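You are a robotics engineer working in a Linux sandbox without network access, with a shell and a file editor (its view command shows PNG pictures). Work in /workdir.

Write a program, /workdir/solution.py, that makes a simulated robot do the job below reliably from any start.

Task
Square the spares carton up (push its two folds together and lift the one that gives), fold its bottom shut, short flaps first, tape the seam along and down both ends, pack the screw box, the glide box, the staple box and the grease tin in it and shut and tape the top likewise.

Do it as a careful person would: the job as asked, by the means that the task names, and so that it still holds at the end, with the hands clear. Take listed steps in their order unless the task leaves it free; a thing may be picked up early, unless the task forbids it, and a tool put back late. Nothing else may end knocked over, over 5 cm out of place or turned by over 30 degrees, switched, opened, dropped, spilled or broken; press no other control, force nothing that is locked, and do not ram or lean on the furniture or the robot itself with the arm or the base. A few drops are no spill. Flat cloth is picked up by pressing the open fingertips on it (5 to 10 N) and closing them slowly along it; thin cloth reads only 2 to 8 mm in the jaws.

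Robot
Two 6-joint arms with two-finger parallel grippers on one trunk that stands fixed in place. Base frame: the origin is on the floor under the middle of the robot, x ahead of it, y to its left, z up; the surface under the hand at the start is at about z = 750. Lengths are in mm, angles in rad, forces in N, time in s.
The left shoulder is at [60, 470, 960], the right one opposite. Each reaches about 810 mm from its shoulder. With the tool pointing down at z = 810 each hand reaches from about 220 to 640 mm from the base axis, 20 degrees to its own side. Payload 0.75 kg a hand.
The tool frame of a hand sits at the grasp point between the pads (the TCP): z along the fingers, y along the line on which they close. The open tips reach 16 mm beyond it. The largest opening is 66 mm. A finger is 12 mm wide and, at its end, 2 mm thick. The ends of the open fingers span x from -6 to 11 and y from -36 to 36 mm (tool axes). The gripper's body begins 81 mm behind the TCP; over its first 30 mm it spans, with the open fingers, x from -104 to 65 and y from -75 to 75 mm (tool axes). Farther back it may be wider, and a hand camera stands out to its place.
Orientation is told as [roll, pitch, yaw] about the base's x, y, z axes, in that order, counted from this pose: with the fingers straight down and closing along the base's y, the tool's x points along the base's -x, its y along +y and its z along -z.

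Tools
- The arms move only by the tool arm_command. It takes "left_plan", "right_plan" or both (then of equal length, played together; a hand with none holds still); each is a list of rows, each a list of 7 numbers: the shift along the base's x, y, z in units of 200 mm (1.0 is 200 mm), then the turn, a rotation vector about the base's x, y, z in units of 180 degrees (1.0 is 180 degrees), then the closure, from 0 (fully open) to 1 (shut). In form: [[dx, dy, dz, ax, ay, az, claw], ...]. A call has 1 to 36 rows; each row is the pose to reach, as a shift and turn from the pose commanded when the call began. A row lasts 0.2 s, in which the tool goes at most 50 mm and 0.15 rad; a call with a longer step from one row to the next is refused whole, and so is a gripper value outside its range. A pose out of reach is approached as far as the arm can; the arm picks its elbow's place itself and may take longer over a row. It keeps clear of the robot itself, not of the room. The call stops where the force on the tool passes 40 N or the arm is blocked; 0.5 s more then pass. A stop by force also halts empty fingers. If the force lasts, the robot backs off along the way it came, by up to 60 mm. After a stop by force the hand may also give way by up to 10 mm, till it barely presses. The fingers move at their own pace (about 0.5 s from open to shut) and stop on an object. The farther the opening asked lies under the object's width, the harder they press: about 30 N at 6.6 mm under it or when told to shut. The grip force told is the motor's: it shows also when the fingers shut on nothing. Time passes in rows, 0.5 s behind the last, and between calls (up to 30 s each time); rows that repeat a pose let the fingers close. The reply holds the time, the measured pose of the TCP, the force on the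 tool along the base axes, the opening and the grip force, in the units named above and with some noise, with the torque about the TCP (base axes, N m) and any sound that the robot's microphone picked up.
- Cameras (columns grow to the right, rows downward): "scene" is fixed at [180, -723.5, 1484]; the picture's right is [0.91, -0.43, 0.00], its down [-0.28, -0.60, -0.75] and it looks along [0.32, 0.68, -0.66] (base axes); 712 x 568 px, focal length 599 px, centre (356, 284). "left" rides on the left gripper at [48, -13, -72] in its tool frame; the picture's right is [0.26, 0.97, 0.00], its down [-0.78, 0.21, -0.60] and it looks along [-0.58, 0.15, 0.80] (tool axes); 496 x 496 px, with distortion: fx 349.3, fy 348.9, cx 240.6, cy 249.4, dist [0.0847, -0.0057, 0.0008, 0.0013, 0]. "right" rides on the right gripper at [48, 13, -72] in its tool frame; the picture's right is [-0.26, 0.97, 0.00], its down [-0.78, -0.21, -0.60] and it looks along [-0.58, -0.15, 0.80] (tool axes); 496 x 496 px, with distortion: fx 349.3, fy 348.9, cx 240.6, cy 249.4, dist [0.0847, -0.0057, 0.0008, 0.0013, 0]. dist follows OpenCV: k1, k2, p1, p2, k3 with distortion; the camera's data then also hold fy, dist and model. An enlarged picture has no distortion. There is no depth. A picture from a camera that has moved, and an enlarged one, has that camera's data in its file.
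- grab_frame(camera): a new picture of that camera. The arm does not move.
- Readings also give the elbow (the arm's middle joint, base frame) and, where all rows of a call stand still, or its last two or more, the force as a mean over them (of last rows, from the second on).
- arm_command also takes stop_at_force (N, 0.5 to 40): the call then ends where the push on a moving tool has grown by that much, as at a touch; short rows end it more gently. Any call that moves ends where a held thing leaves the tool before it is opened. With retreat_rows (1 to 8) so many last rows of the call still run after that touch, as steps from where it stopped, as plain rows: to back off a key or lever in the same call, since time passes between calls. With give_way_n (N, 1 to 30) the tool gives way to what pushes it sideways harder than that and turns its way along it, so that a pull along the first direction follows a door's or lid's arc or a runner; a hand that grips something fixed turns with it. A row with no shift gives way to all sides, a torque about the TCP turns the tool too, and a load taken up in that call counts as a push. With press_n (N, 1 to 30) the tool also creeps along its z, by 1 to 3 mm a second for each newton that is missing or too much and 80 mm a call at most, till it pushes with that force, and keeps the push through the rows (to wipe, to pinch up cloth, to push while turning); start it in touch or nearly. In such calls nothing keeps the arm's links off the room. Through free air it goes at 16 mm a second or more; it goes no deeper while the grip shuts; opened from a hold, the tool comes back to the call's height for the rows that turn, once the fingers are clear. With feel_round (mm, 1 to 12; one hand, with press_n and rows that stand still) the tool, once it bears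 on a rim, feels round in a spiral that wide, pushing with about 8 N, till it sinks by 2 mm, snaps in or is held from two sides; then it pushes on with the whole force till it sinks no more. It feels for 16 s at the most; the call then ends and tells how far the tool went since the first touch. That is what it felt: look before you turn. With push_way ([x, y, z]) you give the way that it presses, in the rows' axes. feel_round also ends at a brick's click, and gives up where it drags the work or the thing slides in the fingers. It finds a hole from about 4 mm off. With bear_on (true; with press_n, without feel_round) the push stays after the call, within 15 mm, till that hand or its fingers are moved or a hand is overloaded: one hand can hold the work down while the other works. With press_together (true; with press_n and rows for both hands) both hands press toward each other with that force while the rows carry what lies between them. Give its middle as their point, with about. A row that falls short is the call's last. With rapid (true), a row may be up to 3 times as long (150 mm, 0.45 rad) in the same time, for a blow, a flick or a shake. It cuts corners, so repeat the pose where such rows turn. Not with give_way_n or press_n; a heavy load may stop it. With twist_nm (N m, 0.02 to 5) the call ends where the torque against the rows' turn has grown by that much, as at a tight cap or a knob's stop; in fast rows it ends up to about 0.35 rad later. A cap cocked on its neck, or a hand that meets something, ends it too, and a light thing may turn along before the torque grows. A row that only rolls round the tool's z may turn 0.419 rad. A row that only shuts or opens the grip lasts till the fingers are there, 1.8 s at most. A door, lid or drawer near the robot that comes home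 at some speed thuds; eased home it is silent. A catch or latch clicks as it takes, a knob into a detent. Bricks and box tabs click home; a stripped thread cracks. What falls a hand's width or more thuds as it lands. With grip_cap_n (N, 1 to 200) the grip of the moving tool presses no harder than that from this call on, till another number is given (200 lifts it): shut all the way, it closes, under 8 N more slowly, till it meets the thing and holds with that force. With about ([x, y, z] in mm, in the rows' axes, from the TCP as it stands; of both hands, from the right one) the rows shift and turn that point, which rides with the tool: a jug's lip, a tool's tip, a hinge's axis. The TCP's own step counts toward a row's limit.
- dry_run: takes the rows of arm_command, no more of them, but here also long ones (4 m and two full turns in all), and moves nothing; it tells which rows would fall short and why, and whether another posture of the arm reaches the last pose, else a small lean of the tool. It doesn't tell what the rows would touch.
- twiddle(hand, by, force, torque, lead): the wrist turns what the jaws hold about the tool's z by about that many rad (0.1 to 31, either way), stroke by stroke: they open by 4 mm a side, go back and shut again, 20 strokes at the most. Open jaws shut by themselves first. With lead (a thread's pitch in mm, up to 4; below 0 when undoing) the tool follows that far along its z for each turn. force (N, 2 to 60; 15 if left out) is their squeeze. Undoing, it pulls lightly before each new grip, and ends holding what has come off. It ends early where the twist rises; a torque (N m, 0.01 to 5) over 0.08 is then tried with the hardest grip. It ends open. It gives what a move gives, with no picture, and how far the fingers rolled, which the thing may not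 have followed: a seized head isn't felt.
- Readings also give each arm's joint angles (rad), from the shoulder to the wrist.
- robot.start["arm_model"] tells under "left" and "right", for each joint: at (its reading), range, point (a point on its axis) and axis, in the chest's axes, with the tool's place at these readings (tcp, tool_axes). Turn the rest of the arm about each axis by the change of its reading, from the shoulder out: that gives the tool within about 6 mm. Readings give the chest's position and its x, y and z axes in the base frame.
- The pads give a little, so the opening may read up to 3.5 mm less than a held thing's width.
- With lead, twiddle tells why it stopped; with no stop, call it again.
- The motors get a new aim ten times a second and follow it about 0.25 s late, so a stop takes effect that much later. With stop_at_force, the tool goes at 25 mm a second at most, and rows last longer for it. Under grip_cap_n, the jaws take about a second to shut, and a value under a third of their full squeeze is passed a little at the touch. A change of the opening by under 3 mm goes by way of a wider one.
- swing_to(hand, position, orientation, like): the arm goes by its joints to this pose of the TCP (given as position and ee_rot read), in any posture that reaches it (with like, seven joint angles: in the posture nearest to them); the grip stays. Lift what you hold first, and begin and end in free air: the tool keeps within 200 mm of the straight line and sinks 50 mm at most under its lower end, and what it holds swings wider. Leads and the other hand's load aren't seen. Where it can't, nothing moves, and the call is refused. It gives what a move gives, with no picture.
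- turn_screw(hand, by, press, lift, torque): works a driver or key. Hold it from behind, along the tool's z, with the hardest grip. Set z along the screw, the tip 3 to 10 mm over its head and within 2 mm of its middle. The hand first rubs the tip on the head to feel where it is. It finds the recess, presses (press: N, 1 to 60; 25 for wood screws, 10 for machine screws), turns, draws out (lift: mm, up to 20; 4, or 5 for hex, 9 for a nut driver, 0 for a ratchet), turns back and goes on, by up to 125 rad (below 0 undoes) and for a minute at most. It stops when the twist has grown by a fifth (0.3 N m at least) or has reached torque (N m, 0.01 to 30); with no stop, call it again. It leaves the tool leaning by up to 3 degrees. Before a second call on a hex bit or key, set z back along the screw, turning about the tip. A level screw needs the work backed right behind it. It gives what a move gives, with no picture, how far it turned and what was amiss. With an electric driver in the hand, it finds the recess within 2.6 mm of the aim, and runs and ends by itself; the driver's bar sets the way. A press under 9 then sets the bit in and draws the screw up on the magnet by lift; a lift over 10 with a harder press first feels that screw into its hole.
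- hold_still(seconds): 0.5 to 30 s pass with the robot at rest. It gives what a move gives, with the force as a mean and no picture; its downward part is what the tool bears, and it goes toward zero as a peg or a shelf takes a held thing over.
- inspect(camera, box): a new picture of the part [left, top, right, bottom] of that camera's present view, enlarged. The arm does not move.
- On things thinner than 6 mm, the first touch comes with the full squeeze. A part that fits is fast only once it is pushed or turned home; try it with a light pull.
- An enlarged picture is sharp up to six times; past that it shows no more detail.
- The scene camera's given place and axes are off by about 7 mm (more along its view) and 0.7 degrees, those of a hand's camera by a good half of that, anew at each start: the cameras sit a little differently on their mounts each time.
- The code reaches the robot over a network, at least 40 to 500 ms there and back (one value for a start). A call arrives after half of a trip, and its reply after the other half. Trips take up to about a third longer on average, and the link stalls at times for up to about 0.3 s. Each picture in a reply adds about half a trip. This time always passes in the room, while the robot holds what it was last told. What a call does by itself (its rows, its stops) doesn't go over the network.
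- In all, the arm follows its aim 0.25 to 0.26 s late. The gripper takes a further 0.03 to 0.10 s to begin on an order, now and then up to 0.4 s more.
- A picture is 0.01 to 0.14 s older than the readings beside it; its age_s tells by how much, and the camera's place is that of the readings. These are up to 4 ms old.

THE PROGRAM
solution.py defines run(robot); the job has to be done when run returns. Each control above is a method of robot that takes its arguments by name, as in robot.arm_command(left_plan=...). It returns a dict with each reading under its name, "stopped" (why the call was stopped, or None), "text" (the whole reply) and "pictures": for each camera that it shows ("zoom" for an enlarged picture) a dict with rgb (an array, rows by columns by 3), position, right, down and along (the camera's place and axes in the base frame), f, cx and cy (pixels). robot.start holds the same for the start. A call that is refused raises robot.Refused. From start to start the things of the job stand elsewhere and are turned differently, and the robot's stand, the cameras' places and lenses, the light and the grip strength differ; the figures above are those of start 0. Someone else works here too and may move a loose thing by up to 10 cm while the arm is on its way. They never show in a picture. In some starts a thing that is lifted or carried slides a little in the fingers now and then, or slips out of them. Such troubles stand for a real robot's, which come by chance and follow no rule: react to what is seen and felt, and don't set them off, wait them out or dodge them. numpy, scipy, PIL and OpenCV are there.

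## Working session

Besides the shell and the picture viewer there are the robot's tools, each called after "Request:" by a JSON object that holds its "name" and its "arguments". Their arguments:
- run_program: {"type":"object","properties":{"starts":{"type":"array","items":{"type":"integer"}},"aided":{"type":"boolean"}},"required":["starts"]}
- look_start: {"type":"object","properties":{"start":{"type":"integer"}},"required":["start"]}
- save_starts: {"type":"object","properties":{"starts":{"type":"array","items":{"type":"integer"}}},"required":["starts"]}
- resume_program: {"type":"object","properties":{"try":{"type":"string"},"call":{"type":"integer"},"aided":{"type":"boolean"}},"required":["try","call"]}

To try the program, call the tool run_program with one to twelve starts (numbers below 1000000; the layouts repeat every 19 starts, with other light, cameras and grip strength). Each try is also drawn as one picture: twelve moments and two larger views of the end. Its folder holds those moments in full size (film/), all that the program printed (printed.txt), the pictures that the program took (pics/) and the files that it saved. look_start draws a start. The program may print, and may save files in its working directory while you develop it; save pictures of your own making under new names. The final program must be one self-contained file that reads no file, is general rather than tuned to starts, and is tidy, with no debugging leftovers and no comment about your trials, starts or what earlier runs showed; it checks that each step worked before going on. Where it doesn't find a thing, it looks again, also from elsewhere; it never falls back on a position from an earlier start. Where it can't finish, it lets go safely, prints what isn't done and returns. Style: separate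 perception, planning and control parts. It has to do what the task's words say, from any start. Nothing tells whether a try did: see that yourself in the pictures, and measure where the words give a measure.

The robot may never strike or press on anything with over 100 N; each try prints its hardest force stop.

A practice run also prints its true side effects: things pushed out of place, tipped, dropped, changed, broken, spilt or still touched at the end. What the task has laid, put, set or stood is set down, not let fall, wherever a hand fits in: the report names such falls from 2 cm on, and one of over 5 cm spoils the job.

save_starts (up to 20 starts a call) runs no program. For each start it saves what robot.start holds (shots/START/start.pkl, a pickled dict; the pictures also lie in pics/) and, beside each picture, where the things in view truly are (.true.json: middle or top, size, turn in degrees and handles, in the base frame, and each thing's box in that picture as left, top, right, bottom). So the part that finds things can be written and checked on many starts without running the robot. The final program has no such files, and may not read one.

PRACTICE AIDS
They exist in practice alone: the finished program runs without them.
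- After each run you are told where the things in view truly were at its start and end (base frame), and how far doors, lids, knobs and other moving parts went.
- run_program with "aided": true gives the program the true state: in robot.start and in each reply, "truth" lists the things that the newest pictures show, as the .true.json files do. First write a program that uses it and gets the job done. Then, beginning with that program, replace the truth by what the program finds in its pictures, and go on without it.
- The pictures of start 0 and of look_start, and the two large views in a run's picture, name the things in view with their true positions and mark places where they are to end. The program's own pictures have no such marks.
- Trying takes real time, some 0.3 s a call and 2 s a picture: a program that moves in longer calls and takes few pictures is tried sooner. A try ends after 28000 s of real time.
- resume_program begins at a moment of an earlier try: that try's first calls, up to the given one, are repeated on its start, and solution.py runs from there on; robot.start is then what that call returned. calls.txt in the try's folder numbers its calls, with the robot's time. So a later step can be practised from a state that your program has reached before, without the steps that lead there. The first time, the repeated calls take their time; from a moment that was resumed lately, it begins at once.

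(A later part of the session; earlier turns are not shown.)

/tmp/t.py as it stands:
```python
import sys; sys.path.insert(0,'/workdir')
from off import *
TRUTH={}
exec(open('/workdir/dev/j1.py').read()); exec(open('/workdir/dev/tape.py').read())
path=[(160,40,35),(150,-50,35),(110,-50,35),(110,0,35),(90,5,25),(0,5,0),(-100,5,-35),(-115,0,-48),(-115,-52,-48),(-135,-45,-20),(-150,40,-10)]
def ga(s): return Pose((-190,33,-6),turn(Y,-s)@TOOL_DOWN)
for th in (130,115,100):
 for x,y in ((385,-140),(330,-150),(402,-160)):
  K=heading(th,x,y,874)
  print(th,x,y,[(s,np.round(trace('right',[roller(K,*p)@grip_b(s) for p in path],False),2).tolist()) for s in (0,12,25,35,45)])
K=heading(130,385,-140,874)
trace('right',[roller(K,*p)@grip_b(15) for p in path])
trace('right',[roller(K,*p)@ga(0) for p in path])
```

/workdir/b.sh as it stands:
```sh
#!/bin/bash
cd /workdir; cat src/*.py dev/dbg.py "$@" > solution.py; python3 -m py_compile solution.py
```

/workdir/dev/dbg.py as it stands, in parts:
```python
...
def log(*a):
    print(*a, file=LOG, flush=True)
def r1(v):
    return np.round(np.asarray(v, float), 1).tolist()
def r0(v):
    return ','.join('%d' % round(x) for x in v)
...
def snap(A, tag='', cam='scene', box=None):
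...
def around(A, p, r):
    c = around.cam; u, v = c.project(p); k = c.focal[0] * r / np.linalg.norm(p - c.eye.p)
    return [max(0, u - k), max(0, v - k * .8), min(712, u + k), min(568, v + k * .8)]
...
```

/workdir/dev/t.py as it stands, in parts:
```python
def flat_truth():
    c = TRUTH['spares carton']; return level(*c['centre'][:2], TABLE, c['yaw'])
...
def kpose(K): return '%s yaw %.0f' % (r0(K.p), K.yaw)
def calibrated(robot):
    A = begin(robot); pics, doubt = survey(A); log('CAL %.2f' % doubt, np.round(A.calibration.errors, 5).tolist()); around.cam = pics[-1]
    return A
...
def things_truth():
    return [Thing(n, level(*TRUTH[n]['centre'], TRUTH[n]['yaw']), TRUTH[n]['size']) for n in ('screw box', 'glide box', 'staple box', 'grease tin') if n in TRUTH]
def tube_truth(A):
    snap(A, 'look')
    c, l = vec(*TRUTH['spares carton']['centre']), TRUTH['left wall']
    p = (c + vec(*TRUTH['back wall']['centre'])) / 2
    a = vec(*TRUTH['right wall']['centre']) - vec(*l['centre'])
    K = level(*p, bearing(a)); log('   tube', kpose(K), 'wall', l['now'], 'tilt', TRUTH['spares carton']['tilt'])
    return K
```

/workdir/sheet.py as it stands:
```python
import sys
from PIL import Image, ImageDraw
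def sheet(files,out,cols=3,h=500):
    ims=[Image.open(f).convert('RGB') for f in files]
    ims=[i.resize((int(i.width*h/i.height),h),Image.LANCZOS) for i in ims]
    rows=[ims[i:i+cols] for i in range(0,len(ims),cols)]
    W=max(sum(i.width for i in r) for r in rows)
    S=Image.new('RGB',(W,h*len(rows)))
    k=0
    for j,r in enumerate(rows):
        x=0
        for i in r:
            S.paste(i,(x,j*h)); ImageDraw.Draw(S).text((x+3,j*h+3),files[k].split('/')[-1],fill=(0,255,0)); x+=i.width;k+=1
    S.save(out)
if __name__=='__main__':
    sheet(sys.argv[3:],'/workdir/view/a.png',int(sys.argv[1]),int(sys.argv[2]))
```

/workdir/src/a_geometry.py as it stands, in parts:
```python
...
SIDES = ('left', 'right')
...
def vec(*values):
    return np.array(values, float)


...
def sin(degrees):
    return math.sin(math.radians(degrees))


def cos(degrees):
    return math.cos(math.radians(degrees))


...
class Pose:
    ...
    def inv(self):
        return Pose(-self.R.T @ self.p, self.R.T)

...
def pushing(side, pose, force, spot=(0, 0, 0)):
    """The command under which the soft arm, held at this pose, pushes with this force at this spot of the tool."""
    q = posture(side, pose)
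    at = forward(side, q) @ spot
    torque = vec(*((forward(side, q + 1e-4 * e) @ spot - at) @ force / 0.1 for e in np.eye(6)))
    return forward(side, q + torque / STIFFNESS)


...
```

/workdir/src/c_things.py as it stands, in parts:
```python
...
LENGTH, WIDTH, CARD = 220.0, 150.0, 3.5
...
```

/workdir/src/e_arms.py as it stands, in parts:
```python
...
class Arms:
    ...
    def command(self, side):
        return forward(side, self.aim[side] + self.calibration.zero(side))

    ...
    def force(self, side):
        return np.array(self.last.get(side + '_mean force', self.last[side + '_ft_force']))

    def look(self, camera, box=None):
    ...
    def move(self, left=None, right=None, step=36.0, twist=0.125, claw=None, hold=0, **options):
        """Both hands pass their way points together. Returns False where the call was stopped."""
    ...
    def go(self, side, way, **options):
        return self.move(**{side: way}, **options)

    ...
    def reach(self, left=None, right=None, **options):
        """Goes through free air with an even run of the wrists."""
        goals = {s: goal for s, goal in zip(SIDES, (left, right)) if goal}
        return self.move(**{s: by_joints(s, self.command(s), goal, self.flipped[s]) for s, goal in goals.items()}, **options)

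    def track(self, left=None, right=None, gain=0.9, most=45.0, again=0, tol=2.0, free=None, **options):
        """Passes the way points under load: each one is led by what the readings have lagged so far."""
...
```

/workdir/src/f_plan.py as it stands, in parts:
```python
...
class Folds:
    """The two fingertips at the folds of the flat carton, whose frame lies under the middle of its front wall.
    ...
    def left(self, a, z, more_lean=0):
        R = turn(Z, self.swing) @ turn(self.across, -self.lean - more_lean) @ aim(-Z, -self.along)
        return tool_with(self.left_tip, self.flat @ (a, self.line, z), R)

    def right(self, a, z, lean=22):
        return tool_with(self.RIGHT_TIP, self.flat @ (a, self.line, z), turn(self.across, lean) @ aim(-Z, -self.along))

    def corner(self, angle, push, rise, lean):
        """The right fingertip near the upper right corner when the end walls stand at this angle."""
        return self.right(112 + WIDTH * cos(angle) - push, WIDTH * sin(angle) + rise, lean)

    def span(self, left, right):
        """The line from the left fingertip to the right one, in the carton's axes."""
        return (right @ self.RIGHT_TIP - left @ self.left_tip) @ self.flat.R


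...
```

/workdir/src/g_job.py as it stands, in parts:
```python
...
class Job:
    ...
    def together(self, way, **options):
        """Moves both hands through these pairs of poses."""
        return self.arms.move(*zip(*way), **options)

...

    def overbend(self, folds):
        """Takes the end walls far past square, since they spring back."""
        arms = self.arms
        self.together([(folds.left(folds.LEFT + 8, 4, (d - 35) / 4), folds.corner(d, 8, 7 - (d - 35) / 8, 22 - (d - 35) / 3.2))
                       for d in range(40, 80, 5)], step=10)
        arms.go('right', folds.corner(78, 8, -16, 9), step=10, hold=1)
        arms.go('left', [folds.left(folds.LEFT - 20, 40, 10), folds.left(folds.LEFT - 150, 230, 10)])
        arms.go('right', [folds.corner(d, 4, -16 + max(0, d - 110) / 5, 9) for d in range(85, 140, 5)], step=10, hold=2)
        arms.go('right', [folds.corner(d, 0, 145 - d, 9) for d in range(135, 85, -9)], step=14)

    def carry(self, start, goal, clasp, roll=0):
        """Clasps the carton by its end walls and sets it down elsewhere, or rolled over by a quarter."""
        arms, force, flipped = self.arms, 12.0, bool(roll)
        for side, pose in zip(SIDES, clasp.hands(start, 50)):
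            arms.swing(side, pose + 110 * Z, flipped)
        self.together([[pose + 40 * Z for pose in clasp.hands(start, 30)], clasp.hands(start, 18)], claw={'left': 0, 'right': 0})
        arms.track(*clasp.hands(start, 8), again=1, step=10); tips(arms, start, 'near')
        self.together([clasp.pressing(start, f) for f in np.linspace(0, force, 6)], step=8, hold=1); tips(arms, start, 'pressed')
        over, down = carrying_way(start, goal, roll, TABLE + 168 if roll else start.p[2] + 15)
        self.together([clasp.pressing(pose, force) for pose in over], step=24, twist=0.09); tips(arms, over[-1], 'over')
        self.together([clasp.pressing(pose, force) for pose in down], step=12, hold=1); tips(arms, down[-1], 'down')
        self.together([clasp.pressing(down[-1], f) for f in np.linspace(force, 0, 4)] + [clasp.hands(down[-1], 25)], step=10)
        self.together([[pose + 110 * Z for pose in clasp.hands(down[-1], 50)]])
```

```bash
cd /workdir && for s in 3 6; do cat runs/054_start$s/log.txt | cut -c1-220; done; python3 sheet.py 3 400 runs/054_start3/v*.jpg
```

```text
CAL 0.67 [-0.03185, -0.001, 0.0021, 0.04712, 0.04056, 0.00547, -1.41428, -1.26201, -2.702, -0.00075, -0.00197, -0.00126, 0.01091, 0.00459, -0.00257, 0.00192, -0.01843, 0.07366, 5.76079, -2.36811, 2.58198, -0.00477, -0.00
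350,-94,750 yaw -89
20 0 0
flat [367.4, -1.7, 4.9] lifted [-12.0, 5.8, 90.6] expected -30.5
  snap 1 lift lw=2 | ton 354,-90,777 y-88 t14
  snap 2 fail lw=2 | ton 344,-98,752 y-88 t0
20 0 0
flat [324.1, 13.3, -2.9] lifted [-19.9, -0.4, 87.8] expected -28.4
  snap 3 lift lw=2 | ton 343,-89,752 y-89 t0
  snap 4 fail lw=2 | ton 343,-89,752 y-89 t0
20 0 0
flat [367.7, -0.7, 6.0] lifted [-31.6, 6.2, 88.7] expected -29.0
  snap 5 lift lw=39 | ton 344,-93,752 y-87 t0
      ! stopped stopped in row 3 (right hand): the force on the tool passed its limit at 43 N (the reading
  snap 6 look lw=26 | ton 346,-30,752 y-93 t0
   tube 342,-97,787 yaw -93 wall 26.1 tilt 0
    near t=152 ['-122,0,26', '121,0,27'] ['0,2,-8', '2,-1,-7']
    pressed t=155 ['-96,-23,30', '101,-14,30'] ['-2,-2,-6', '2,-4,1']
    over t=162 ['-94,-2,7', '93,-3,21'] ['-8,-2,-9', '0,-1,-8']
    down t=164 ['-94,-3,7', '93,-4,19'] ['1,-3,2', '0,-3,-1']
  snap 7 look lw=10 | ton 350,-15,752 y-94 t0
   tube 345,-89,766 yaw -94 wall 9.5 tilt 0
    near t=181 ['-125,7,1', '124,4,1'] ['-12,-7,12', '14,-7,17']
    pressed t=183 ['-92,-19,6', '98,-11,5'] ['-2,-3,-3', '1,-3,0']
      ! out of reach
    over t=187 ['-108,26,5', '75,-1,2'] ['-8,5,4', '-3,-8,3']
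    down t=190 ['-94,12,15', '80,9,6'] ['-1,1,-7', '1,5,-6']
  snap 8 look lw=2 | ton 356,-10,752 y-97 t0 | gun 408,-530,779 y1 t0
   tube 346,-84,756 yaw -97 wall 2.0 tilt 0
want 330,-150,874 yaw -50
CAL 0.72 [-0.01629, -0.01125, 0.00294, 0.01659, 0.02295, 0.00444, -1.23179, 3.26136, -13.33351, 0.0015, 0.0012, 0.00104, 0.02649, -0.00306, -0.00645, -0.04837, -0.01871, -0.04075, -3.77068, 0.17477, -0.6937, 0.00325, -0.
429,-200,750 yaw -90
24 0 -30
flat [369.4, -7.9, 3.0] lifted [-10.4, 6.9, 89.5] expected -29.6
  snap 1 lift lw=2 | ton 432,-199,778 y-89 t14
      ! stopped stopped in row 3 (left hand): the force on the tool passed its limit at 40 N (the readings
  snap 2 fail lw=2 | ton 417,-193,752 y-87 t0
20 0 -15
flat [368.9, -6.9, 3.0] lifted [-32.4, 5.7, 91.3] expected -31.0
  snap 3 lift lw=40 | ton 420,-197,752 y-87 t0
      ! stopped stopped in row 3 (right hand): the force on the tool passed its limit at 54 N (the reading
  snap 4 look lw=25 | ton 423,-152,752 y-92 t0
   tube 421,-220,786 yaw -92 wall 24.8 tilt 0
    near t=121 ['-122,0,28', '121,0,27'] ['11,9,-10', '1,2,-6']
    pressed t=124 ['-86,-36,33', '92,-12,30'] ['1,-1,-4', '0,1,4']
    over t=132 ['-96,-18,-15', '86,-1,22'] ['-8,-7,-8', '-1,-2,-11']
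      ! out of reach
    down t=133 ['-97,-22,-15', '86,-4,22'] ['-1,-4,-1', '0,-4,1']
      ! out of reach
      ! out of reach
  snap 5 look lw=8 | ton 428,-139,752 y-94 t0
   tube 423,-214,764 yaw -94 wall 7.7 tilt 0
      ! stopped stopped in row 2 (right hand): the force on the tool passed its limit at 42 N (the reading
    near t=148 ['-125,13,15', '134,6,4'] ['-14,-14,2', '1,1,3']
    pressed t=152 ['-75,-30,26', '91,-6,8'] ['-6,-5,-2', '1,-8,3']
    over t=156 ['-98,11,18', '72,7,5'] ['13,-4,-7', '-5,-12,3']
    down t=159 ['-96,11,19', '72,9,7'] ['1,0,-7', '1,0,-6']
  snap 6 look lw=2 | ton 426,-119,756 y-94 t2
   tube 422,-194,758 yaw -94 wall 2.0 tilt 2
want 399,-150,874 yaw -50
```

View /workdir/view/a.png

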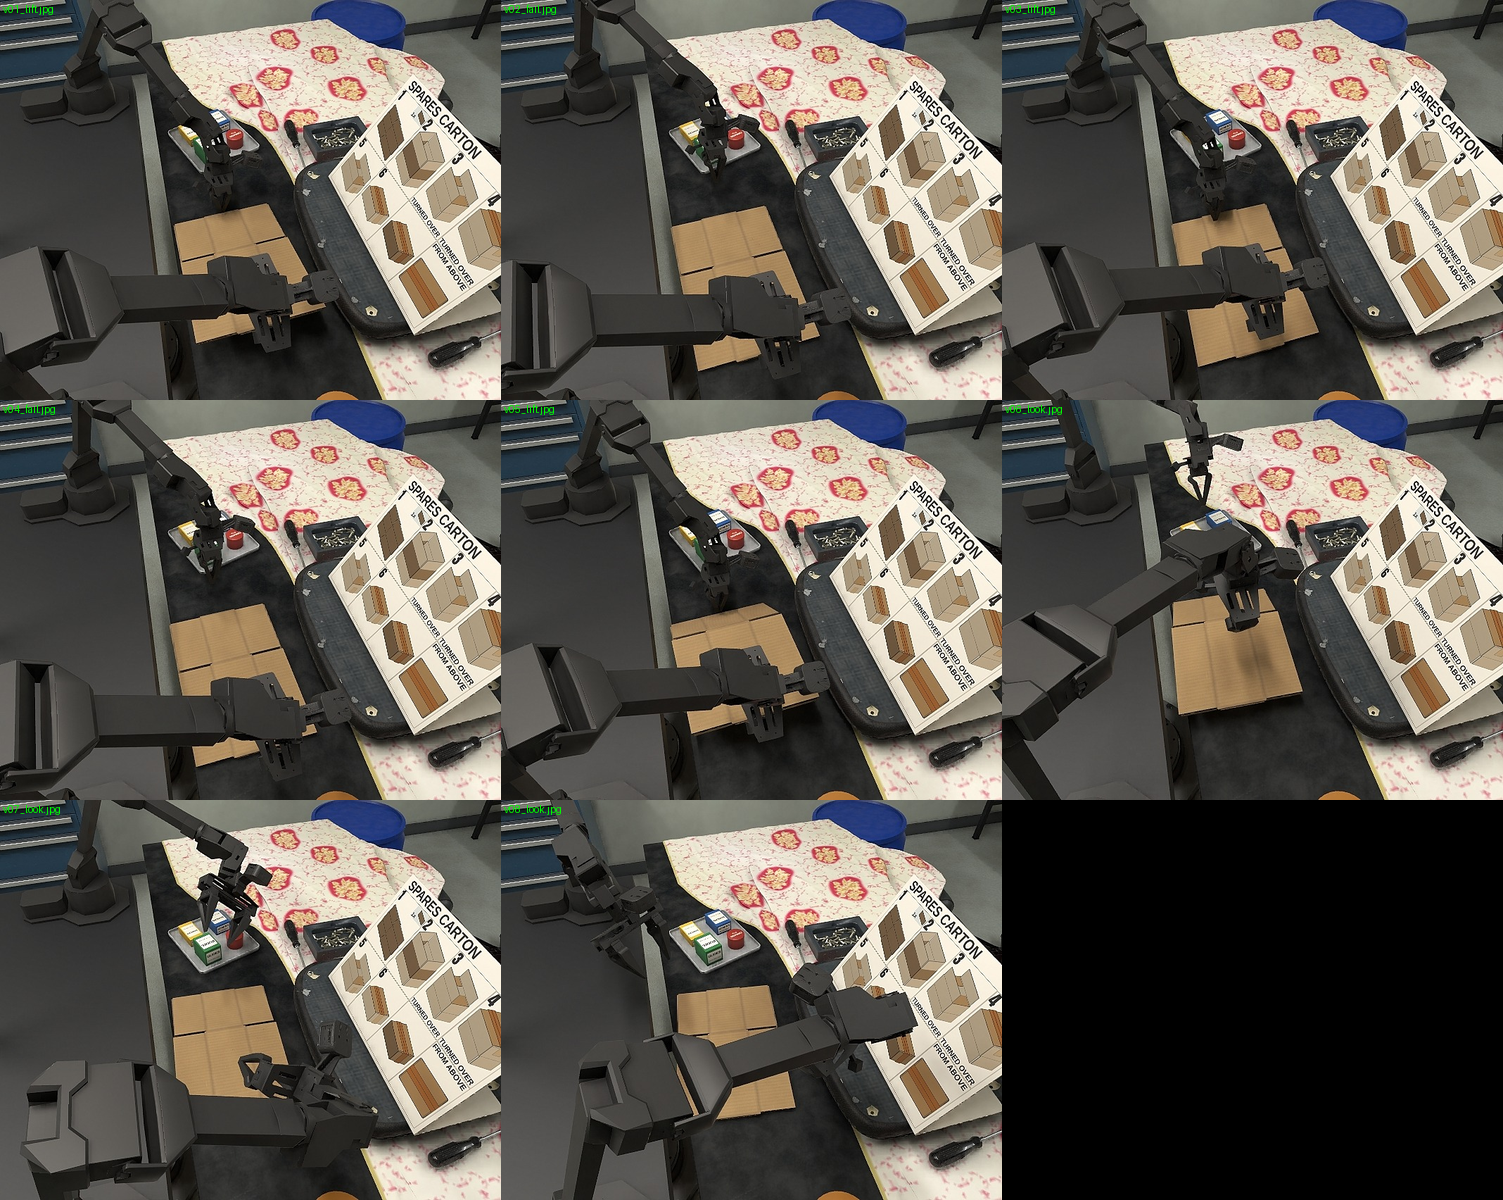

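```bash
cd /workdir && python3 - <<'EOF'
p='src/f_plan.py'; s=open(p).read()
a=s.index('    def corner(self'); b=s.index('    def span(')
s=s[:a]+'''    def corner(self, angle, push, press=0.0, rise=0.0):
        """The right hand at the upper right corner when the end walls stand at this angle, pushing left and down.
        From 78 degrees on, its near finger lies on the upper wall."""
        share = np.clip((angle - 40) / 38, 0, 1)
        under = 6.8 * share
        a = LENGTH / 2 + WIDTH * cos(angle) + (CARD * sin(angle) if angle < 90 else (CARD - under * cos(angle)) / sin(angle))
        pose = self.right(a, CARD + WIDTH * sin(angle) - under + rise, 22 - 13 * share)
        return pushing('right', pose, -push * self.along - press * Z, (3, 0, 16))

'''+s[b:]
open(p,'w').write(s)
p='src/g_job.py'; s=open(p).read()
a=s.index('    def overbend('); b=s.index('    def carry(')
s=s[:a]+'''    def overbend(self, folds):
        """Takes the end walls far past square, since they spring back."""
        arms = self.arms
        self.together([(pushing('left', folds.left(folds.LEFT, 4, max(0, d - 40) / 4), (15 - d / 9) * folds.along, folds.left_tip),
                        folds.corner(d, 15 - d / 9)) for d in range(30, 80, 4)], step=10); dbg(self, folds, '78')
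        arms.go('right', [folds.corner(78, 6, press) for press in (6, 11, 16)], step=4, hold=1); dbg(self, folds, 'press')
        arms.go('left', [folds.left(folds.LEFT - 20, 40, 10), folds.left(folds.LEFT - 150, 230, 10)]); dbg(self, folds, 'away')
        for top in (100, 118, 136):
            arms.go('right', [folds.corner(d, np.interp(d, (90, 115), (6, 2)), np.interp(d, (100, 125), (16, 6))) for d in range(top - 18, top + 1, 3)], step=10, hold=1); dbg(self, folds, str(top))
        arms.go('right', [folds.corner(d, 0, 0, 141 - d) for d in range(135, 85, -9)], step=14)

'''+s[b:]
open(p,'w').write(s)
EOF
cat >> dev/t.py <<'EOF'
def dbg(J, F, tag):
    A = J.arms; snap(A, tag, box=around(A, F.flat @ vec(20, 0, 60), 290))
    log('     tips', r0(F.flat.inv() @ (A.pose('left') @ F.left_tip)), r0(F.flat.inv() @ (A.pose('right') @ F.RIGHT_TIP)), 'F', r0(A.force('left') @ F.flat.R), r0(A.force('right') @ F.flat.R))
EOF
cat > dev/x2.py <<'EOF'
def run(robot):
    A = calibrated(robot); J = Job(A, None); C = flat_truth(); log(kpose(C))
    F = Folds(C, things_truth()); log(F.lean, F.swing, F.line)
    tip = lambda: np.array([F.flat.inv() @ (A.pose('left') @ F.left_tip), F.flat.inv() @ (A.pose('right') @ F.RIGHT_TIP)])
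    A.reach(F.left(-124, 150), F.right(274, 150), claw={'left': 1})
    A.move(F.left(-122, 20), F.right(272, 20), step=25)
    for z in (4, 0, -3, -6):
        A.move(F.left(-122, z + 1.5), F.right(272, z + .7), step=4, hold=2); log(z, r1(tip()[:, 2] - [1.5, .7]), r0([A.force(s)[2] for s in SIDES]))
    zl, zr = tip()[:, 2] - [1.5, .7]
    for hl, hr, f in ((3, 9, 13), (3, 7, 13), (3, 11, 13), (5, 9, 13), (5, 7, 13), (5, 11, 13), (7, 9, 13), (5, 9, 19), (3, 7, 19), (3, 11, 19), (3, 9, 19)):
        F.flat = flat_truth(); F.along, F.across = F.flat.R[:, 0], F.flat.R[:, 1]; u = F.along
        A.move(F.left(-122, zl + 12), F.right(272, zr + 18), step=10)
        A.track(F.left(-117, zl + hl), F.right(267, zr + hr), again=3, tol=.9, gain=.7, step=5)
        l, r = A.command('left') + 7 * u, A.command('right') - 7 * u
        A.move(l, r, step=3); h0 = tip()[:, 2] - [zl, zr]
        P = lambda f, up=0: (pushing('left', l, f * u, F.left_tip), pushing('right', r + up * Z, -f * u, F.RIGHT_TIP))
        J.together([P(g) for g in np.linspace(0, f, 7)], step=8, hold=2); t1 = tip(); 
        J.together([P(f, 18)], step=3, hold=1); A.look('scene'); log('TRY', hl, hr, f, 'touch', r1(h0), 'push', r1(t1[:, 2] - [zl, zr]), 'span %.1f' % (t1[1, 0] - t1[0, 0]), 'lift', r1(tip()[:, 2] - [zl, zr]), 'wall', TRUTH['left wall']['now'], 'tilt', TRUTH['spares carton']['tilt'])
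        if (hl, hr, f) == (3, 9, 19): break
        J.together([P(f * .7, 5), P(f * .4), P(0)], step=8)
        A.move(l - 12 * u + 3 * Z, r + 12 * u, step=8); A.look('scene')
    J.together([P(15, 30), P(14, 45), P(13, 60)], step=9); dbg(J, F, 'lifted')
    if TRUTH['left wall']['now'] > 10:
        J.overbend(F); tube_truth(A)
EOF
./b.sh dev/t.py dev/x2.py
```

```text
(no output)
```

Request:
{"name": "run_program", "arguments": {"starts": [3,6,0], "aided": true}}

```text
start 3: the program ran to its end; ended at 283 s after 179 calls; force stops 0; side effects: none; picture: runs/055_start3/film.png
truly, at the start (base frame, mm): spares carton middle [350.0, -94.0, 752.0], turned -89.0 degrees; screw box middle [411.0, 369.0, 771.0], turned -161.0 degrees; spares carton inside top [308.0, -95.0, 828.0], turned -89.0 degrees; glide box middle [358.0, 240.0, 781.0], turned -161.0 degrees; staple box middle [324.0, 336.0, 768.0], turned -161.0 degrees; grease tin middle [445.0, 270.0, 774.0], turned -161.0 degrees; spares carton left bottom flap middle [267.0, -61.0, 758.0], turned to 0.0 degrees (shut 90.0, open 0.0); spares carton left wall middle [349.0, -59.0, 758.0], turned to 2.0 degrees (shut 90.0, open 0.0); spares carton front bottom flap middle [264.0, -96.0, 752.0], turned to 0.0 degrees (shut 90.0, open 0.0); picking tray middle [384.0, 304.0, 757.0], turned -161.0 degrees; spares carton left top flap middle [431.0, -57.0, 758.0], turned to 0.0 degrees (shut 90.0, open 0.0); spares carton front top flap middle [436.0, -92.0, 752.0], turned to 0.0 degrees (shut 90.0, open 0.0); spares carton back bottom flap middle [268.0, -246.0, 761.0], turned to 0.0 degrees (shut 90.0, open 0.0); spares carton back wall middle [354.0, -244.0, 761.0], turned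 to 178.0 degrees (shut 90.0, open 0.0); spares carton right bottom flap middle [272.0, -281.0, 754.0], turned to -0.0 degrees (shut 90.0, open 0.0); spares carton right wall middle [355.0, -279.0, 754.0], turned to 2.0 degrees (shut 90.0, open 0.0)
truly, at the end (base frame, mm): spares carton middle [351.0, -131.0, 752.0], turned -92.0 degrees; screw box middle [411.0, 369.0, 771.0], turned -161.0 degrees; spares carton inside top [309.0, -129.0, 828.0], turned -92.0 degrees; glide box middle [358.0, 240.0, 781.0], turned -161.0 degrees; staple box middle [324.0, 336.0, 768.0], turned -161.0 degrees; grease tin middle [445.0, 270.0, 774.0], turned -161.0 degrees; spares carton back wall middle [350.0, -150.0, 904.0], turned to 97.5 degrees (shut 90.0, open 0.0); spares carton back top flap middle [436.0, -154.0, 904.0], turned to 0.0 degrees (shut 90.0, open 0.0); spares carton back bottom flap middle [264.0, -147.0, 904.0], turned to 0.0 degrees (shut 90.0, open 0.0); spares carton right wall middle [346.0, -252.0, 828.0], turned to 82.5 degrees (shut 90.0, open 0.0); spares carton right top flap middle [428.0, -256.0, 828.0], turned to 0.1 degrees (shut 90.0, open 0.0); spares carton right bottom flap middle [263.0, -249.0, 828.0], turned to 0.1 degrees (shut 90.0, open 0.0); spares carton left wall middle [355.0, -29.0, 828.0], turned to 82.5 degrees (shut 90.0, open 0.0); spares carton left top flap middle [437.0, -32.0, 828.0], turned to 0.0 degrees (shut 90.0, open 0.0); spares carton left bottom flap middle [273.0, -25.0, 828.0], turned to 0.0 degrees (shut 90.0, open 0.0); spares carton front top flap middle [437.0, -134.0, 752.0], turned to 0.2 degrees (shut 90.0, open 0.0)
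truly, parts that move: spares carton left bottom flap turns from 90 (shut) to 0 (open) degrees: 0 at the start, 0 to 0 on the way, 0 at the end; spares carton left wall turns from 90 (shut) to 0 (open) degrees: 2 at the start, 2 to 135.1 on the way, 82.5 at the end; spares carton front bottom flap turns from 90 (shut) to 0 (open) degrees: 0 at the start, 0 to 0.2 on the way, 0.1 at the end; spares carton left top flap turns from 90 (shut) to 0 (open) degrees: 0 at the start, 0 to 0 on the way, 0 at the end; spares carton front top flap turns from 90 (shut) to 0 (open) degrees: 0 at the start, 0 to 0.3 on the way, 0.2 at the end; spares carton back bottom flap turns from 90 (shut) to 0 (open) degrees: 0 at the start, 0 to 0 on the way, 0 at the end; spares carton back wall turns from 90 (shut) to 0 (open) degrees: 178 at the start, 45 to 178 on the way, 97.5 at the end; spares carton right bottom flap turns from 90 (shut) to 0 (open) degrees: -0 at the start, -0 to 0.1 on the way, 0.1 at the end

start 6: the program ran to its end; ended at 255 s after 179 calls; force stops 0; side effects: none; picture: runs/055_start6/film.png
truly, at the start (base frame, mm): spares carton middle [429.0, -200.0, 752.0], turned -90.0 degrees; screw box middle [475.0, 156.0, 771.0], turned 166.0 degrees; spares carton inside top [387.0, -200.0, 828.0], turned -90.0 degrees; glide box middle [361.0, 78.0, 781.0], turned 166.0 degrees; staple box middle [386.0, 177.0, 768.0], turned 166.0 degrees; grease tin middle [450.0, 55.0, 774.0], turned 166.0 degrees; picking tray middle [418.0, 117.0, 757.0], turned 166.0 degrees; spares carton left bottom flap middle [347.0, -165.0, 758.0], turned to 0.0 degrees (shut 90.0, open 0.0); spares carton front bottom flap middle [343.0, -200.0,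 752.0], turned to 0.0 degrees (shut 90.0, open 0.0); spares carton left wall middle [429.0, -165.0, 758.0], turned to 2.0 degrees (shut 90.0, open 0.0); spares carton back bottom flap middle [343.0, -350.0, 761.0], turned to 0.0 degrees (shut 90.0, open 0.0); spares carton back wall middle [429.0, -350.0, 761.0], turned to 178.0 degrees (shut 90.0, open 0.0); spares carton right bottom flap middle [347.0, -385.0, 754.0], turned to -0.0 degrees (shut 90.0, open 0.0); spares carton left top flap middle [512.0, -165.0, 758.0], turned to 0.0 degrees (shut 90.0, open 0.0); screw middle [636.0, -76.0, 821.0], turned -90.0 degrees; spares carton right wall middle [429.0, -385.0, 754.0], turned to 2.0 degrees (shut 90.0, open 0.0)
truly, at the end (base frame, mm): spares carton middle [442.0, -176.0, 752.0], turned -95.0 degrees; screw box middle [476.0, 156.0, 771.0], turned 166.0 degrees; spares carton inside top [400.0, -173.0, 828.0], turned -95.0 degrees; glide box middle [361.0, 78.0, 781.0], turned 166.0 degrees; staple box middle [386.0, 177.0, 768.0], turned 166.0 degrees; grease tin middle [450.0, 59.0, 774.0], turned 165.0 degrees; spares carton back wall middle [441.0, -196.0, 904.0], turned to 97.6 degrees (shut 90.0, open 0.0); spares carton back bottom flap middle [355.0, -189.0, 904.0], turned to 0.0 degrees (shut 90.0, open 0.0); spares carton back top flap middle [527.0, -203.0, 904.0], turned to 0.0 degrees (shut 90.0, open 0.0); spares carton right wall middle [432.0, -297.0, 828.0], turned to 82.4 degrees (shut 90.0, open 0.0); spares carton right bottom flap middle [350.0, -291.0, 828.0], turned to -0.0 degrees (shut 90.0, open 0.0); spares carton right top flap middle [515.0, -304.0, 828.0], turned to 0.3 degrees (shut 90.0, open 0.0); spares carton left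 wall middle [450.0, -74.0, 828.0], turned to 82.4 degrees (shut 90.0, open 0.0); spares carton left bottom flap middle [368.0, -68.0, 828.0], turned to 0.1 degrees (shut 90.0, open 0.0); spares carton front bottom flap middle [356.0, -169.0, 752.0], turned to 0.9 degrees (shut 90.0, open 0.0); picking tray middle [418.0, 117.0, 757.0], turned 166.0 degrees
truly, parts that move: spares carton left bottom flap turns from 90 (shut) to 0 (open) degrees: 0 at the start, 0 to 0.1 on the way, 0.1 at the end; spares carton front bottom flap turns from 90 (shut) to 0 (open) degrees: 0 at the start, 0 to 0.9 on the way, 0.9 at the end; spares carton left wall turns from 90 (shut) to 0 (open) degrees: 2 at the start, 2 to 135.1 on the way, 82.4 at the end; spares carton back bottom flap turns from 90 (shut) to 0 (open) degrees: 0 at the start, 0 to 0 on the way, 0 at the end; spares carton back wall turns from 90 (shut) to 0 (open) degrees: 178 at the start, 45 to 178 on the way, 97.6 at the end; spares carton right bottom flap turns from 90 (shut) to 0 (open) degrees: -0 at the start, -0 to -0 on the way, -0 at the end; spares carton left top flap turns from 90 (shut) to 0 (open) degrees: 0 at the start, 0 to 0 on the way, -0 at the end; spares carton right wall turns from 90 (shut) to 0 (open) degrees: 2 at the start, 2 to 135.1 on the way, 82.4 at the end

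start 0: the program ran to its end; ended at 280 s after 169 calls; force stops 0; side effects: carton left bottom is still touched; picture: runs/055_start0/film.png
truly, at the start (base frame, mm): spares carton middle [442.0, -150.0, 752.0], turned -101.0 degrees; screw box middle [449.0, 157.0, 771.0], turned 64.0 degrees; spares carton inside top [401.0, -142.0, 828.0], turned -101.0 degrees; glide box middle [397.0, 285.0, 781.0], turned 64.0 degrees; staple box middle [488.0, 240.0, 768.0], turned 64.0 degrees; grease tin middle [356.0, 203.0, 774.0], turned 64.0 degrees; spares carton left bottom flap middle [368.0, -100.0, 758.0], turned to 0.0 degrees (shut 90.0, open 0.0); spares carton front bottom flap middle [357.0, -133.0, 752.0], turned to 0.0 degrees (shut 90.0, open 0.0); spares carton left wall middle [449.0, -115.0, 758.0], turned to 2.0 degrees (shut 90.0, open 0.0); spares carton back bottom flap middle [329.0, -280.0, 761.0], turned to 0.0 degrees (shut 90.0, open 0.0); spares carton left top flap middle [530.0, -131.0, 758.0], turned to 0.0 degrees (shut 90.0, open 0.0); spares carton back wall middle [413.0, -297.0, 761.0], turned to 178.0 degrees (shut 90.0, open 0.0); spares carton front top flap middle [527.0, -166.0, 752.0], turned to 0.0 degrees (shut 90.0, open 0.0); spares carton right bottom flap middle [326.0, -316.0, 754.0], turned to -0.0 degrees (shut 90.0, open 0.0); picking tray middle [423.0, 221.0, 757.0], turned 64.0 degrees; spares carton right wall middle [407.0, -332.0, 754.0], turned to 2.0 degrees (shut 90.0, open 0.0)
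truly, at the end (base frame, mm): spares carton middle [473.0, -87.0, 752.0], turned -114.0 degrees; screw box middle [449.0, 157.0, 771.0], turned 64.0 degrees; spares carton inside top [434.0, -70.0, 829.0], turned -114.0 degrees; glide box middle [397.0, 285.0, 781.0], turned 64.0 degrees; staple box middle [488.0, 240.0, 768.0], turned 64.0 degrees; grease tin middle [356.0, 203.0, 774.0], turned 64.0 degrees; spares carton left bottom flap middle [411.0, -22.0, 758.0], turned to 0.6 degrees (shut 90.0, open 0.0); spares carton front bottom flap middle [394.0, -53.0, 752.0], turned to -0.2 degrees (shut 90.0, open 0.0); spares carton left wall middle [487.0, -55.0, 758.0], turned to 2.0 degrees (shut 90.0, open 0.0); spares carton right wall middle [399.0, -257.0, 754.0], turned to 2.0 degrees (shut 90.0, open 0.0); spares carton right bottom flap middle [323.0, -224.0, 755.0], turned to -0.1 degrees (shut 90.0, open 0.0); spares carton back wall middle [413.0, -225.0, 761.0], turned to 178.0 degrees (shut 90.0, open 0.0); spares carton back bottom flap middle [334.0, -190.0, 761.0], turned to 0.1 degrees (shut 90.0, open 0.0); spares carton left top flap middle [562.0, -88.0, 758.0], turned to 0.3 degrees (shut 90.0, open 0.0); spares carton front top flap middle [552.0, -122.0, 752.0], turned to 0.1 degrees (shut 90.0, open 0.0); spares carton right top flap middle [474.0, -290.0, 754.0], turned to 0.3 degrees (shut 90.0, open 0.0)
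truly, parts that move: spares carton left bottom flap turns from 90 (shut) to 0 (open) degrees: 0 at the start, 0 to 0.6 on the way, 0.6 at the end; spares carton front bottom flap turns from 90 (shut) to 0 (open) degrees: 0 at the start, -0.2 to 0.1 on the way, -0.2 at the end; spares carton left wall turns from 90 (shut) to 0 (open) degrees: 2 at the start, 2 to 9.6 on the way, 2 at the end; spares carton back bottom flap turns from 90 (shut) to 0 (open) degrees: 0 at the start, 0 to 0.1 on the way, 0.1 at the end; spares carton left top flap turns from 90 (shut) to 0 (open) degrees: 0 at the start, 0 to 0.8 on the way, 0.3 at the end; spares carton back wall turns from 90 (shut) to 0 (open) degrees: 178 at the start, 170.4 to 178 on the way, 178 at the end; spares carton front top flap turns from 90 (shut) to 0 (open) degrees: 0 at the start, 0 to 0.4 on the way, 0.1 at the end; spares carton right bottom flap turns from 90 (shut) to 0 (open) degrees: -0 at the start, -0.1 to 0.1 on the way, -0.1 at the end
```

```bash
cd /workdir && for s in 3 6 0; do cat runs/055_start$s/log.txt | tail -n +2 | cut -c1-150; done
```

```text
350,-94,750 yaw -89
20 0 0
4 [1.1, 3.2] 4,4
0 [-2.2, -0.3] 8,4
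-3 [-2.6, -0.8] 13,14
-6 [-2.5, -1.3] 17,22
TRY 3 9 13 touch [1.5, 9.5] push [4.0, 10.2] span 367.3 lift [4.1, 28.1] wall 9.1 tilt 0
TRY 3 7 13 touch [2.2, 6.7] push [3.8, 7.5] span 367.4 lift [3.7, 23.7] wall 2.0 tilt 3
TRY 3 11 13 touch [2.2, 12.3] push [3.7, 12.2] span 368.1 lift [5.4, 29.0] wall 8.9 tilt 0
TRY 5 9 13 touch [4.9, 10.4] push [7.0, 10.7] span 367.2 lift [7.4, 27.1] wall 9.0 tilt 1
TRY 5 7 13 touch [4.4, 7.0] push [6.6, 7.8] span 366.5 lift [6.5, 24.3] wall 8.6 tilt 1
TRY 5 11 13 touch [6.0, 11.1] push [7.1, 11.8] span 366.2 lift [7.7, 28.0] wall 2.0 tilt 2
TRY 7 9 13 touch [5.7, 8.1] push [6.5, 8.7] span 366.9 lift [8.0, 26.3] wall 9.3 tilt 1
TRY 5 9 19 touch [4.7, 9.3] push [7.3, 9.6] span 366.6 lift [7.9, 27.3] wall 9.6 tilt 1
TRY 3 7 19 touch [1.9, 7.9] push [4.6, 8.3] span 366.8 lift [4.6, 26.3] wall 9.2 tilt 0
TRY 3 11 19 touch [3.6, 11.3] push [5.2, 11.9] span 366.0 lift [5.3, 30.2] wall 9.6 tilt 0
TRY 3 9 19 touch [2.9, 11.5] push [4.9, 12.0] span 366.3 lift [4.9, 28.0] wall 8.6 tilt 0
  snap 1 lifted lw=26 | ton 347,-126,752 y-91 t0
     tips -103,-6,2 249,1,71 F -2,6,-1 8,-1,-6
  snap 2 78 lw=80 | ton 349,-124,752 y-92 t0
     tips -107,-5,1 140,1,150 F 8,9,-8 13,-9,13
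  snap 3 press lw=79 | ton 350,-123,752 y-92 t0
     tips -107,-4,2 141,1,149 F 6,9,-8 5,0,27
  snap 4 away lw=79 | ton 349,-123,752 y-92 t0
     tips -259,-1,233 141,0,149 F 1,1,-6 4,2,27
  snap 5 100 lw=103 | ton 349,-123,752 y-92 t0
     tips -259,0,234 79,0,149 F 1,1,-6 2,-2,14
  snap 6 118 lw=120 | ton 349,-123,752 y-92 t0
     tips -259,0,235 39,-1,134 F 1,1,-4 1,-1,10
  snap 7 136 lw=135 | ton 351,-132,752 y-92 t0
     tips -259,0,236 14,1,110 F 2,1,-4 17,-12,20
  snap 8 look lw=82 | ton 351,-131,752 y-92 t0
   tube 350,-140,828 yaw -92 wall 82.5 tilt 0
429,-200,750 yaw -90
24 0 -30
4 [3.3, 2.4] 11,4
0 [3.8, 2.0] 13,14
-3 [4.3, 2.1] 17,23
-6 [4.8, 1.2] 17,28
TRY 3 9 13 touch [1.0, 8.6] push [2.1, 9.3] span 369.4 lift [2.8, 28.3] wall 9.7 tilt 0
TRY 3 7 13 touch [2.3, 7.6] push [4.4, 8.2] span 369.6 lift [4.4, 27.2] wall 2.0 tilt 3
TRY 3 11 13 touch [1.1, 13.1] push [3.4, 12.9] span 369.3 lift [4.5, 32.1] wall 9.2 tilt 0
TRY 5 9 13 touch [4.2, 9.2] push [7.4, 9.8] span 368.9 lift [7.9, 29.0] wall 10.5 tilt 1
TRY 5 7 13 touch [4.8, 8.0] push [7.3, 8.7] span 369.0 lift [7.5, 27.0] wall 9.6 tilt 1
TRY 5 11 13 touch [5.1, 11.2] push [7.3, 11.7] span 369.5 lift [9.6, 30.0] wall 10.3 tilt 1
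TRY 7 9 13 touch [6.3, 9.5] push [22.5, 11.5] span 311.0 lift [23.2, 29.2] wall 2.0 tilt 0
TRY 5 9 19 touch [2.3, 11.5] push [5.0, 13.0] span 368.8 lift [4.9, 30.2] wall 9.7 tilt 0
TRY 3 7 19 touch [3.8, 7.8] push [5.6, 8.5] span 369.4 lift [5.6, 27.0] wall 9.9 tilt 1
TRY 3 11 19 touch [1.2, 10.2] push [2.4, 10.7] span 368.9 lift [2.7, 31.3] wall 10.5 tilt 0
TRY 3 9 19 touch [1.2, 7.9] push [2.9, 10.2] span 368.6 lift [4.4, 29.7] wall 10.6 tilt 1
  snap 1 lifted lw=27 | ton 441,-178,752 y-90 t0
     tips -106,-32,6 248,-28,74 F -1,9,-3 11,-1,-4
  snap 2 78 lw=87 | ton 443,-180,758 y-89 t4
     tips -104,-32,17 136,-28,155 F 3,7,6 10,-11,17
  snap 3 press lw=87 | ton 443,-181,759 y-89 t4
     tips -103,-31,19 138,-28,155 F 3,7,3 3,4,36
  snap 4 away lw=83 | ton 443,-180,752 y-89 t0
     tips -262,-31,226 138,-27,155 F 4,6,-5 3,2,36
  snap 5 100 lw=108 | ton 443,-180,752 y-89 t1
     tips -262,-30,229 73,-33,149 F 4,6,-2 1,-5,15
  snap 6 118 lw=124 | ton 443,-181,752 y-89 t1
     tips -262,-30,229 34,-34,132 F 3,5,-3 0,-5,10
  snap 7 136 lw=135 | ton 446,-186,752 y-91 t0
     tips -262,-30,230 15,-26,113 F 4,6,-3 14,-12,23
  snap 8 look lw=82 | ton 442,-176,752 y-95 t0
   tube 442,-186,828 yaw -95 wall 82.4 tilt 0
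442,-150,750 yaw -101
20 0 -30
4 [-0.4, 4.1] 7,4
0 [-0.8, 0.5] 12,7
-3 [-0.8, 0.4] 15,21
-6 [0.1, -0.3] 18,30
TRY 3 9 13 touch [1.9, 10.6] push [4.9, 10.3] span 366.4 lift [6.3, 27.3] wall 8.8 tilt 0
TRY 3 7 13 touch [2.7, 7.6] push [4.8, 7.7] span 367.9 lift [5.5, 25.2] wall 2.0 tilt 3
TRY 3 11 13 touch [1.8, 10.8] push [2.6, 11.5] span 367.7 lift [4.0, 29.6] wall 9.6 tilt 1
TRY 5 9 13 touch [4.8, 9.2] push [6.8, 9.4] span 367.1 lift [7.0, 26.2] wall 9.2 tilt 1
TRY 5 7 13 touch [3.6, 6.7] push [4.1, 7.8] span 367.4 lift [4.9, 23.7] wall 2.0 tilt 3
TRY 5 11 13 touch [6.2, 10.5] push [17.3, 11.4] span 307.0 lift [18.0, 31.5] wall 2.0 tilt 0
TRY 7 9 13 touch [8.5, 9.3] push [16.3, 11.8] span 294.3 lift [16.3, 30.5] wall 2.0 tilt 0
      ! stopped stopped in row 19 (left hand): the arm was blocked; the commanded pose is now the measured
TRY 5 9 19 touch [4.5, 9.4] push [7.4, 9.8] span 368.1 lift [28.1, 37.1] wall 2.0 tilt 0
      ! stopped stopped in row 19 (left hand): the arm was blocked; the commanded pose is now the measured
TRY 3 7 19 touch [5.8, 7.6] push [7.8, 8.3] span 368.1 lift [18.5, 31.3] wall 2.0 tilt 0
      ! stopped stopped in row 20 (left hand): the arm was blocked; the commanded pose is now the measured
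TRY 3 11 19 touch [4.2, 9.2] push [7.7, 9.6] span 368.1 lift [12.2, 34.0] wall 2.0 tilt 0
      ! stopped stopped in row 19 (left hand): the arm was blocked; the commanded pose is now the measured
TRY 3 9 19 touch [2.8, 8.1] push [5.2, 9.4] span 368.0 lift [15.1, 23.9] wall 2.0 tilt 2
  snap 1 lifted lw=2 | ton 473,-87,752 y-114 t0
     tips -39,-60,12 243,-37,72 F 2,4,4 0,-2,-7
```

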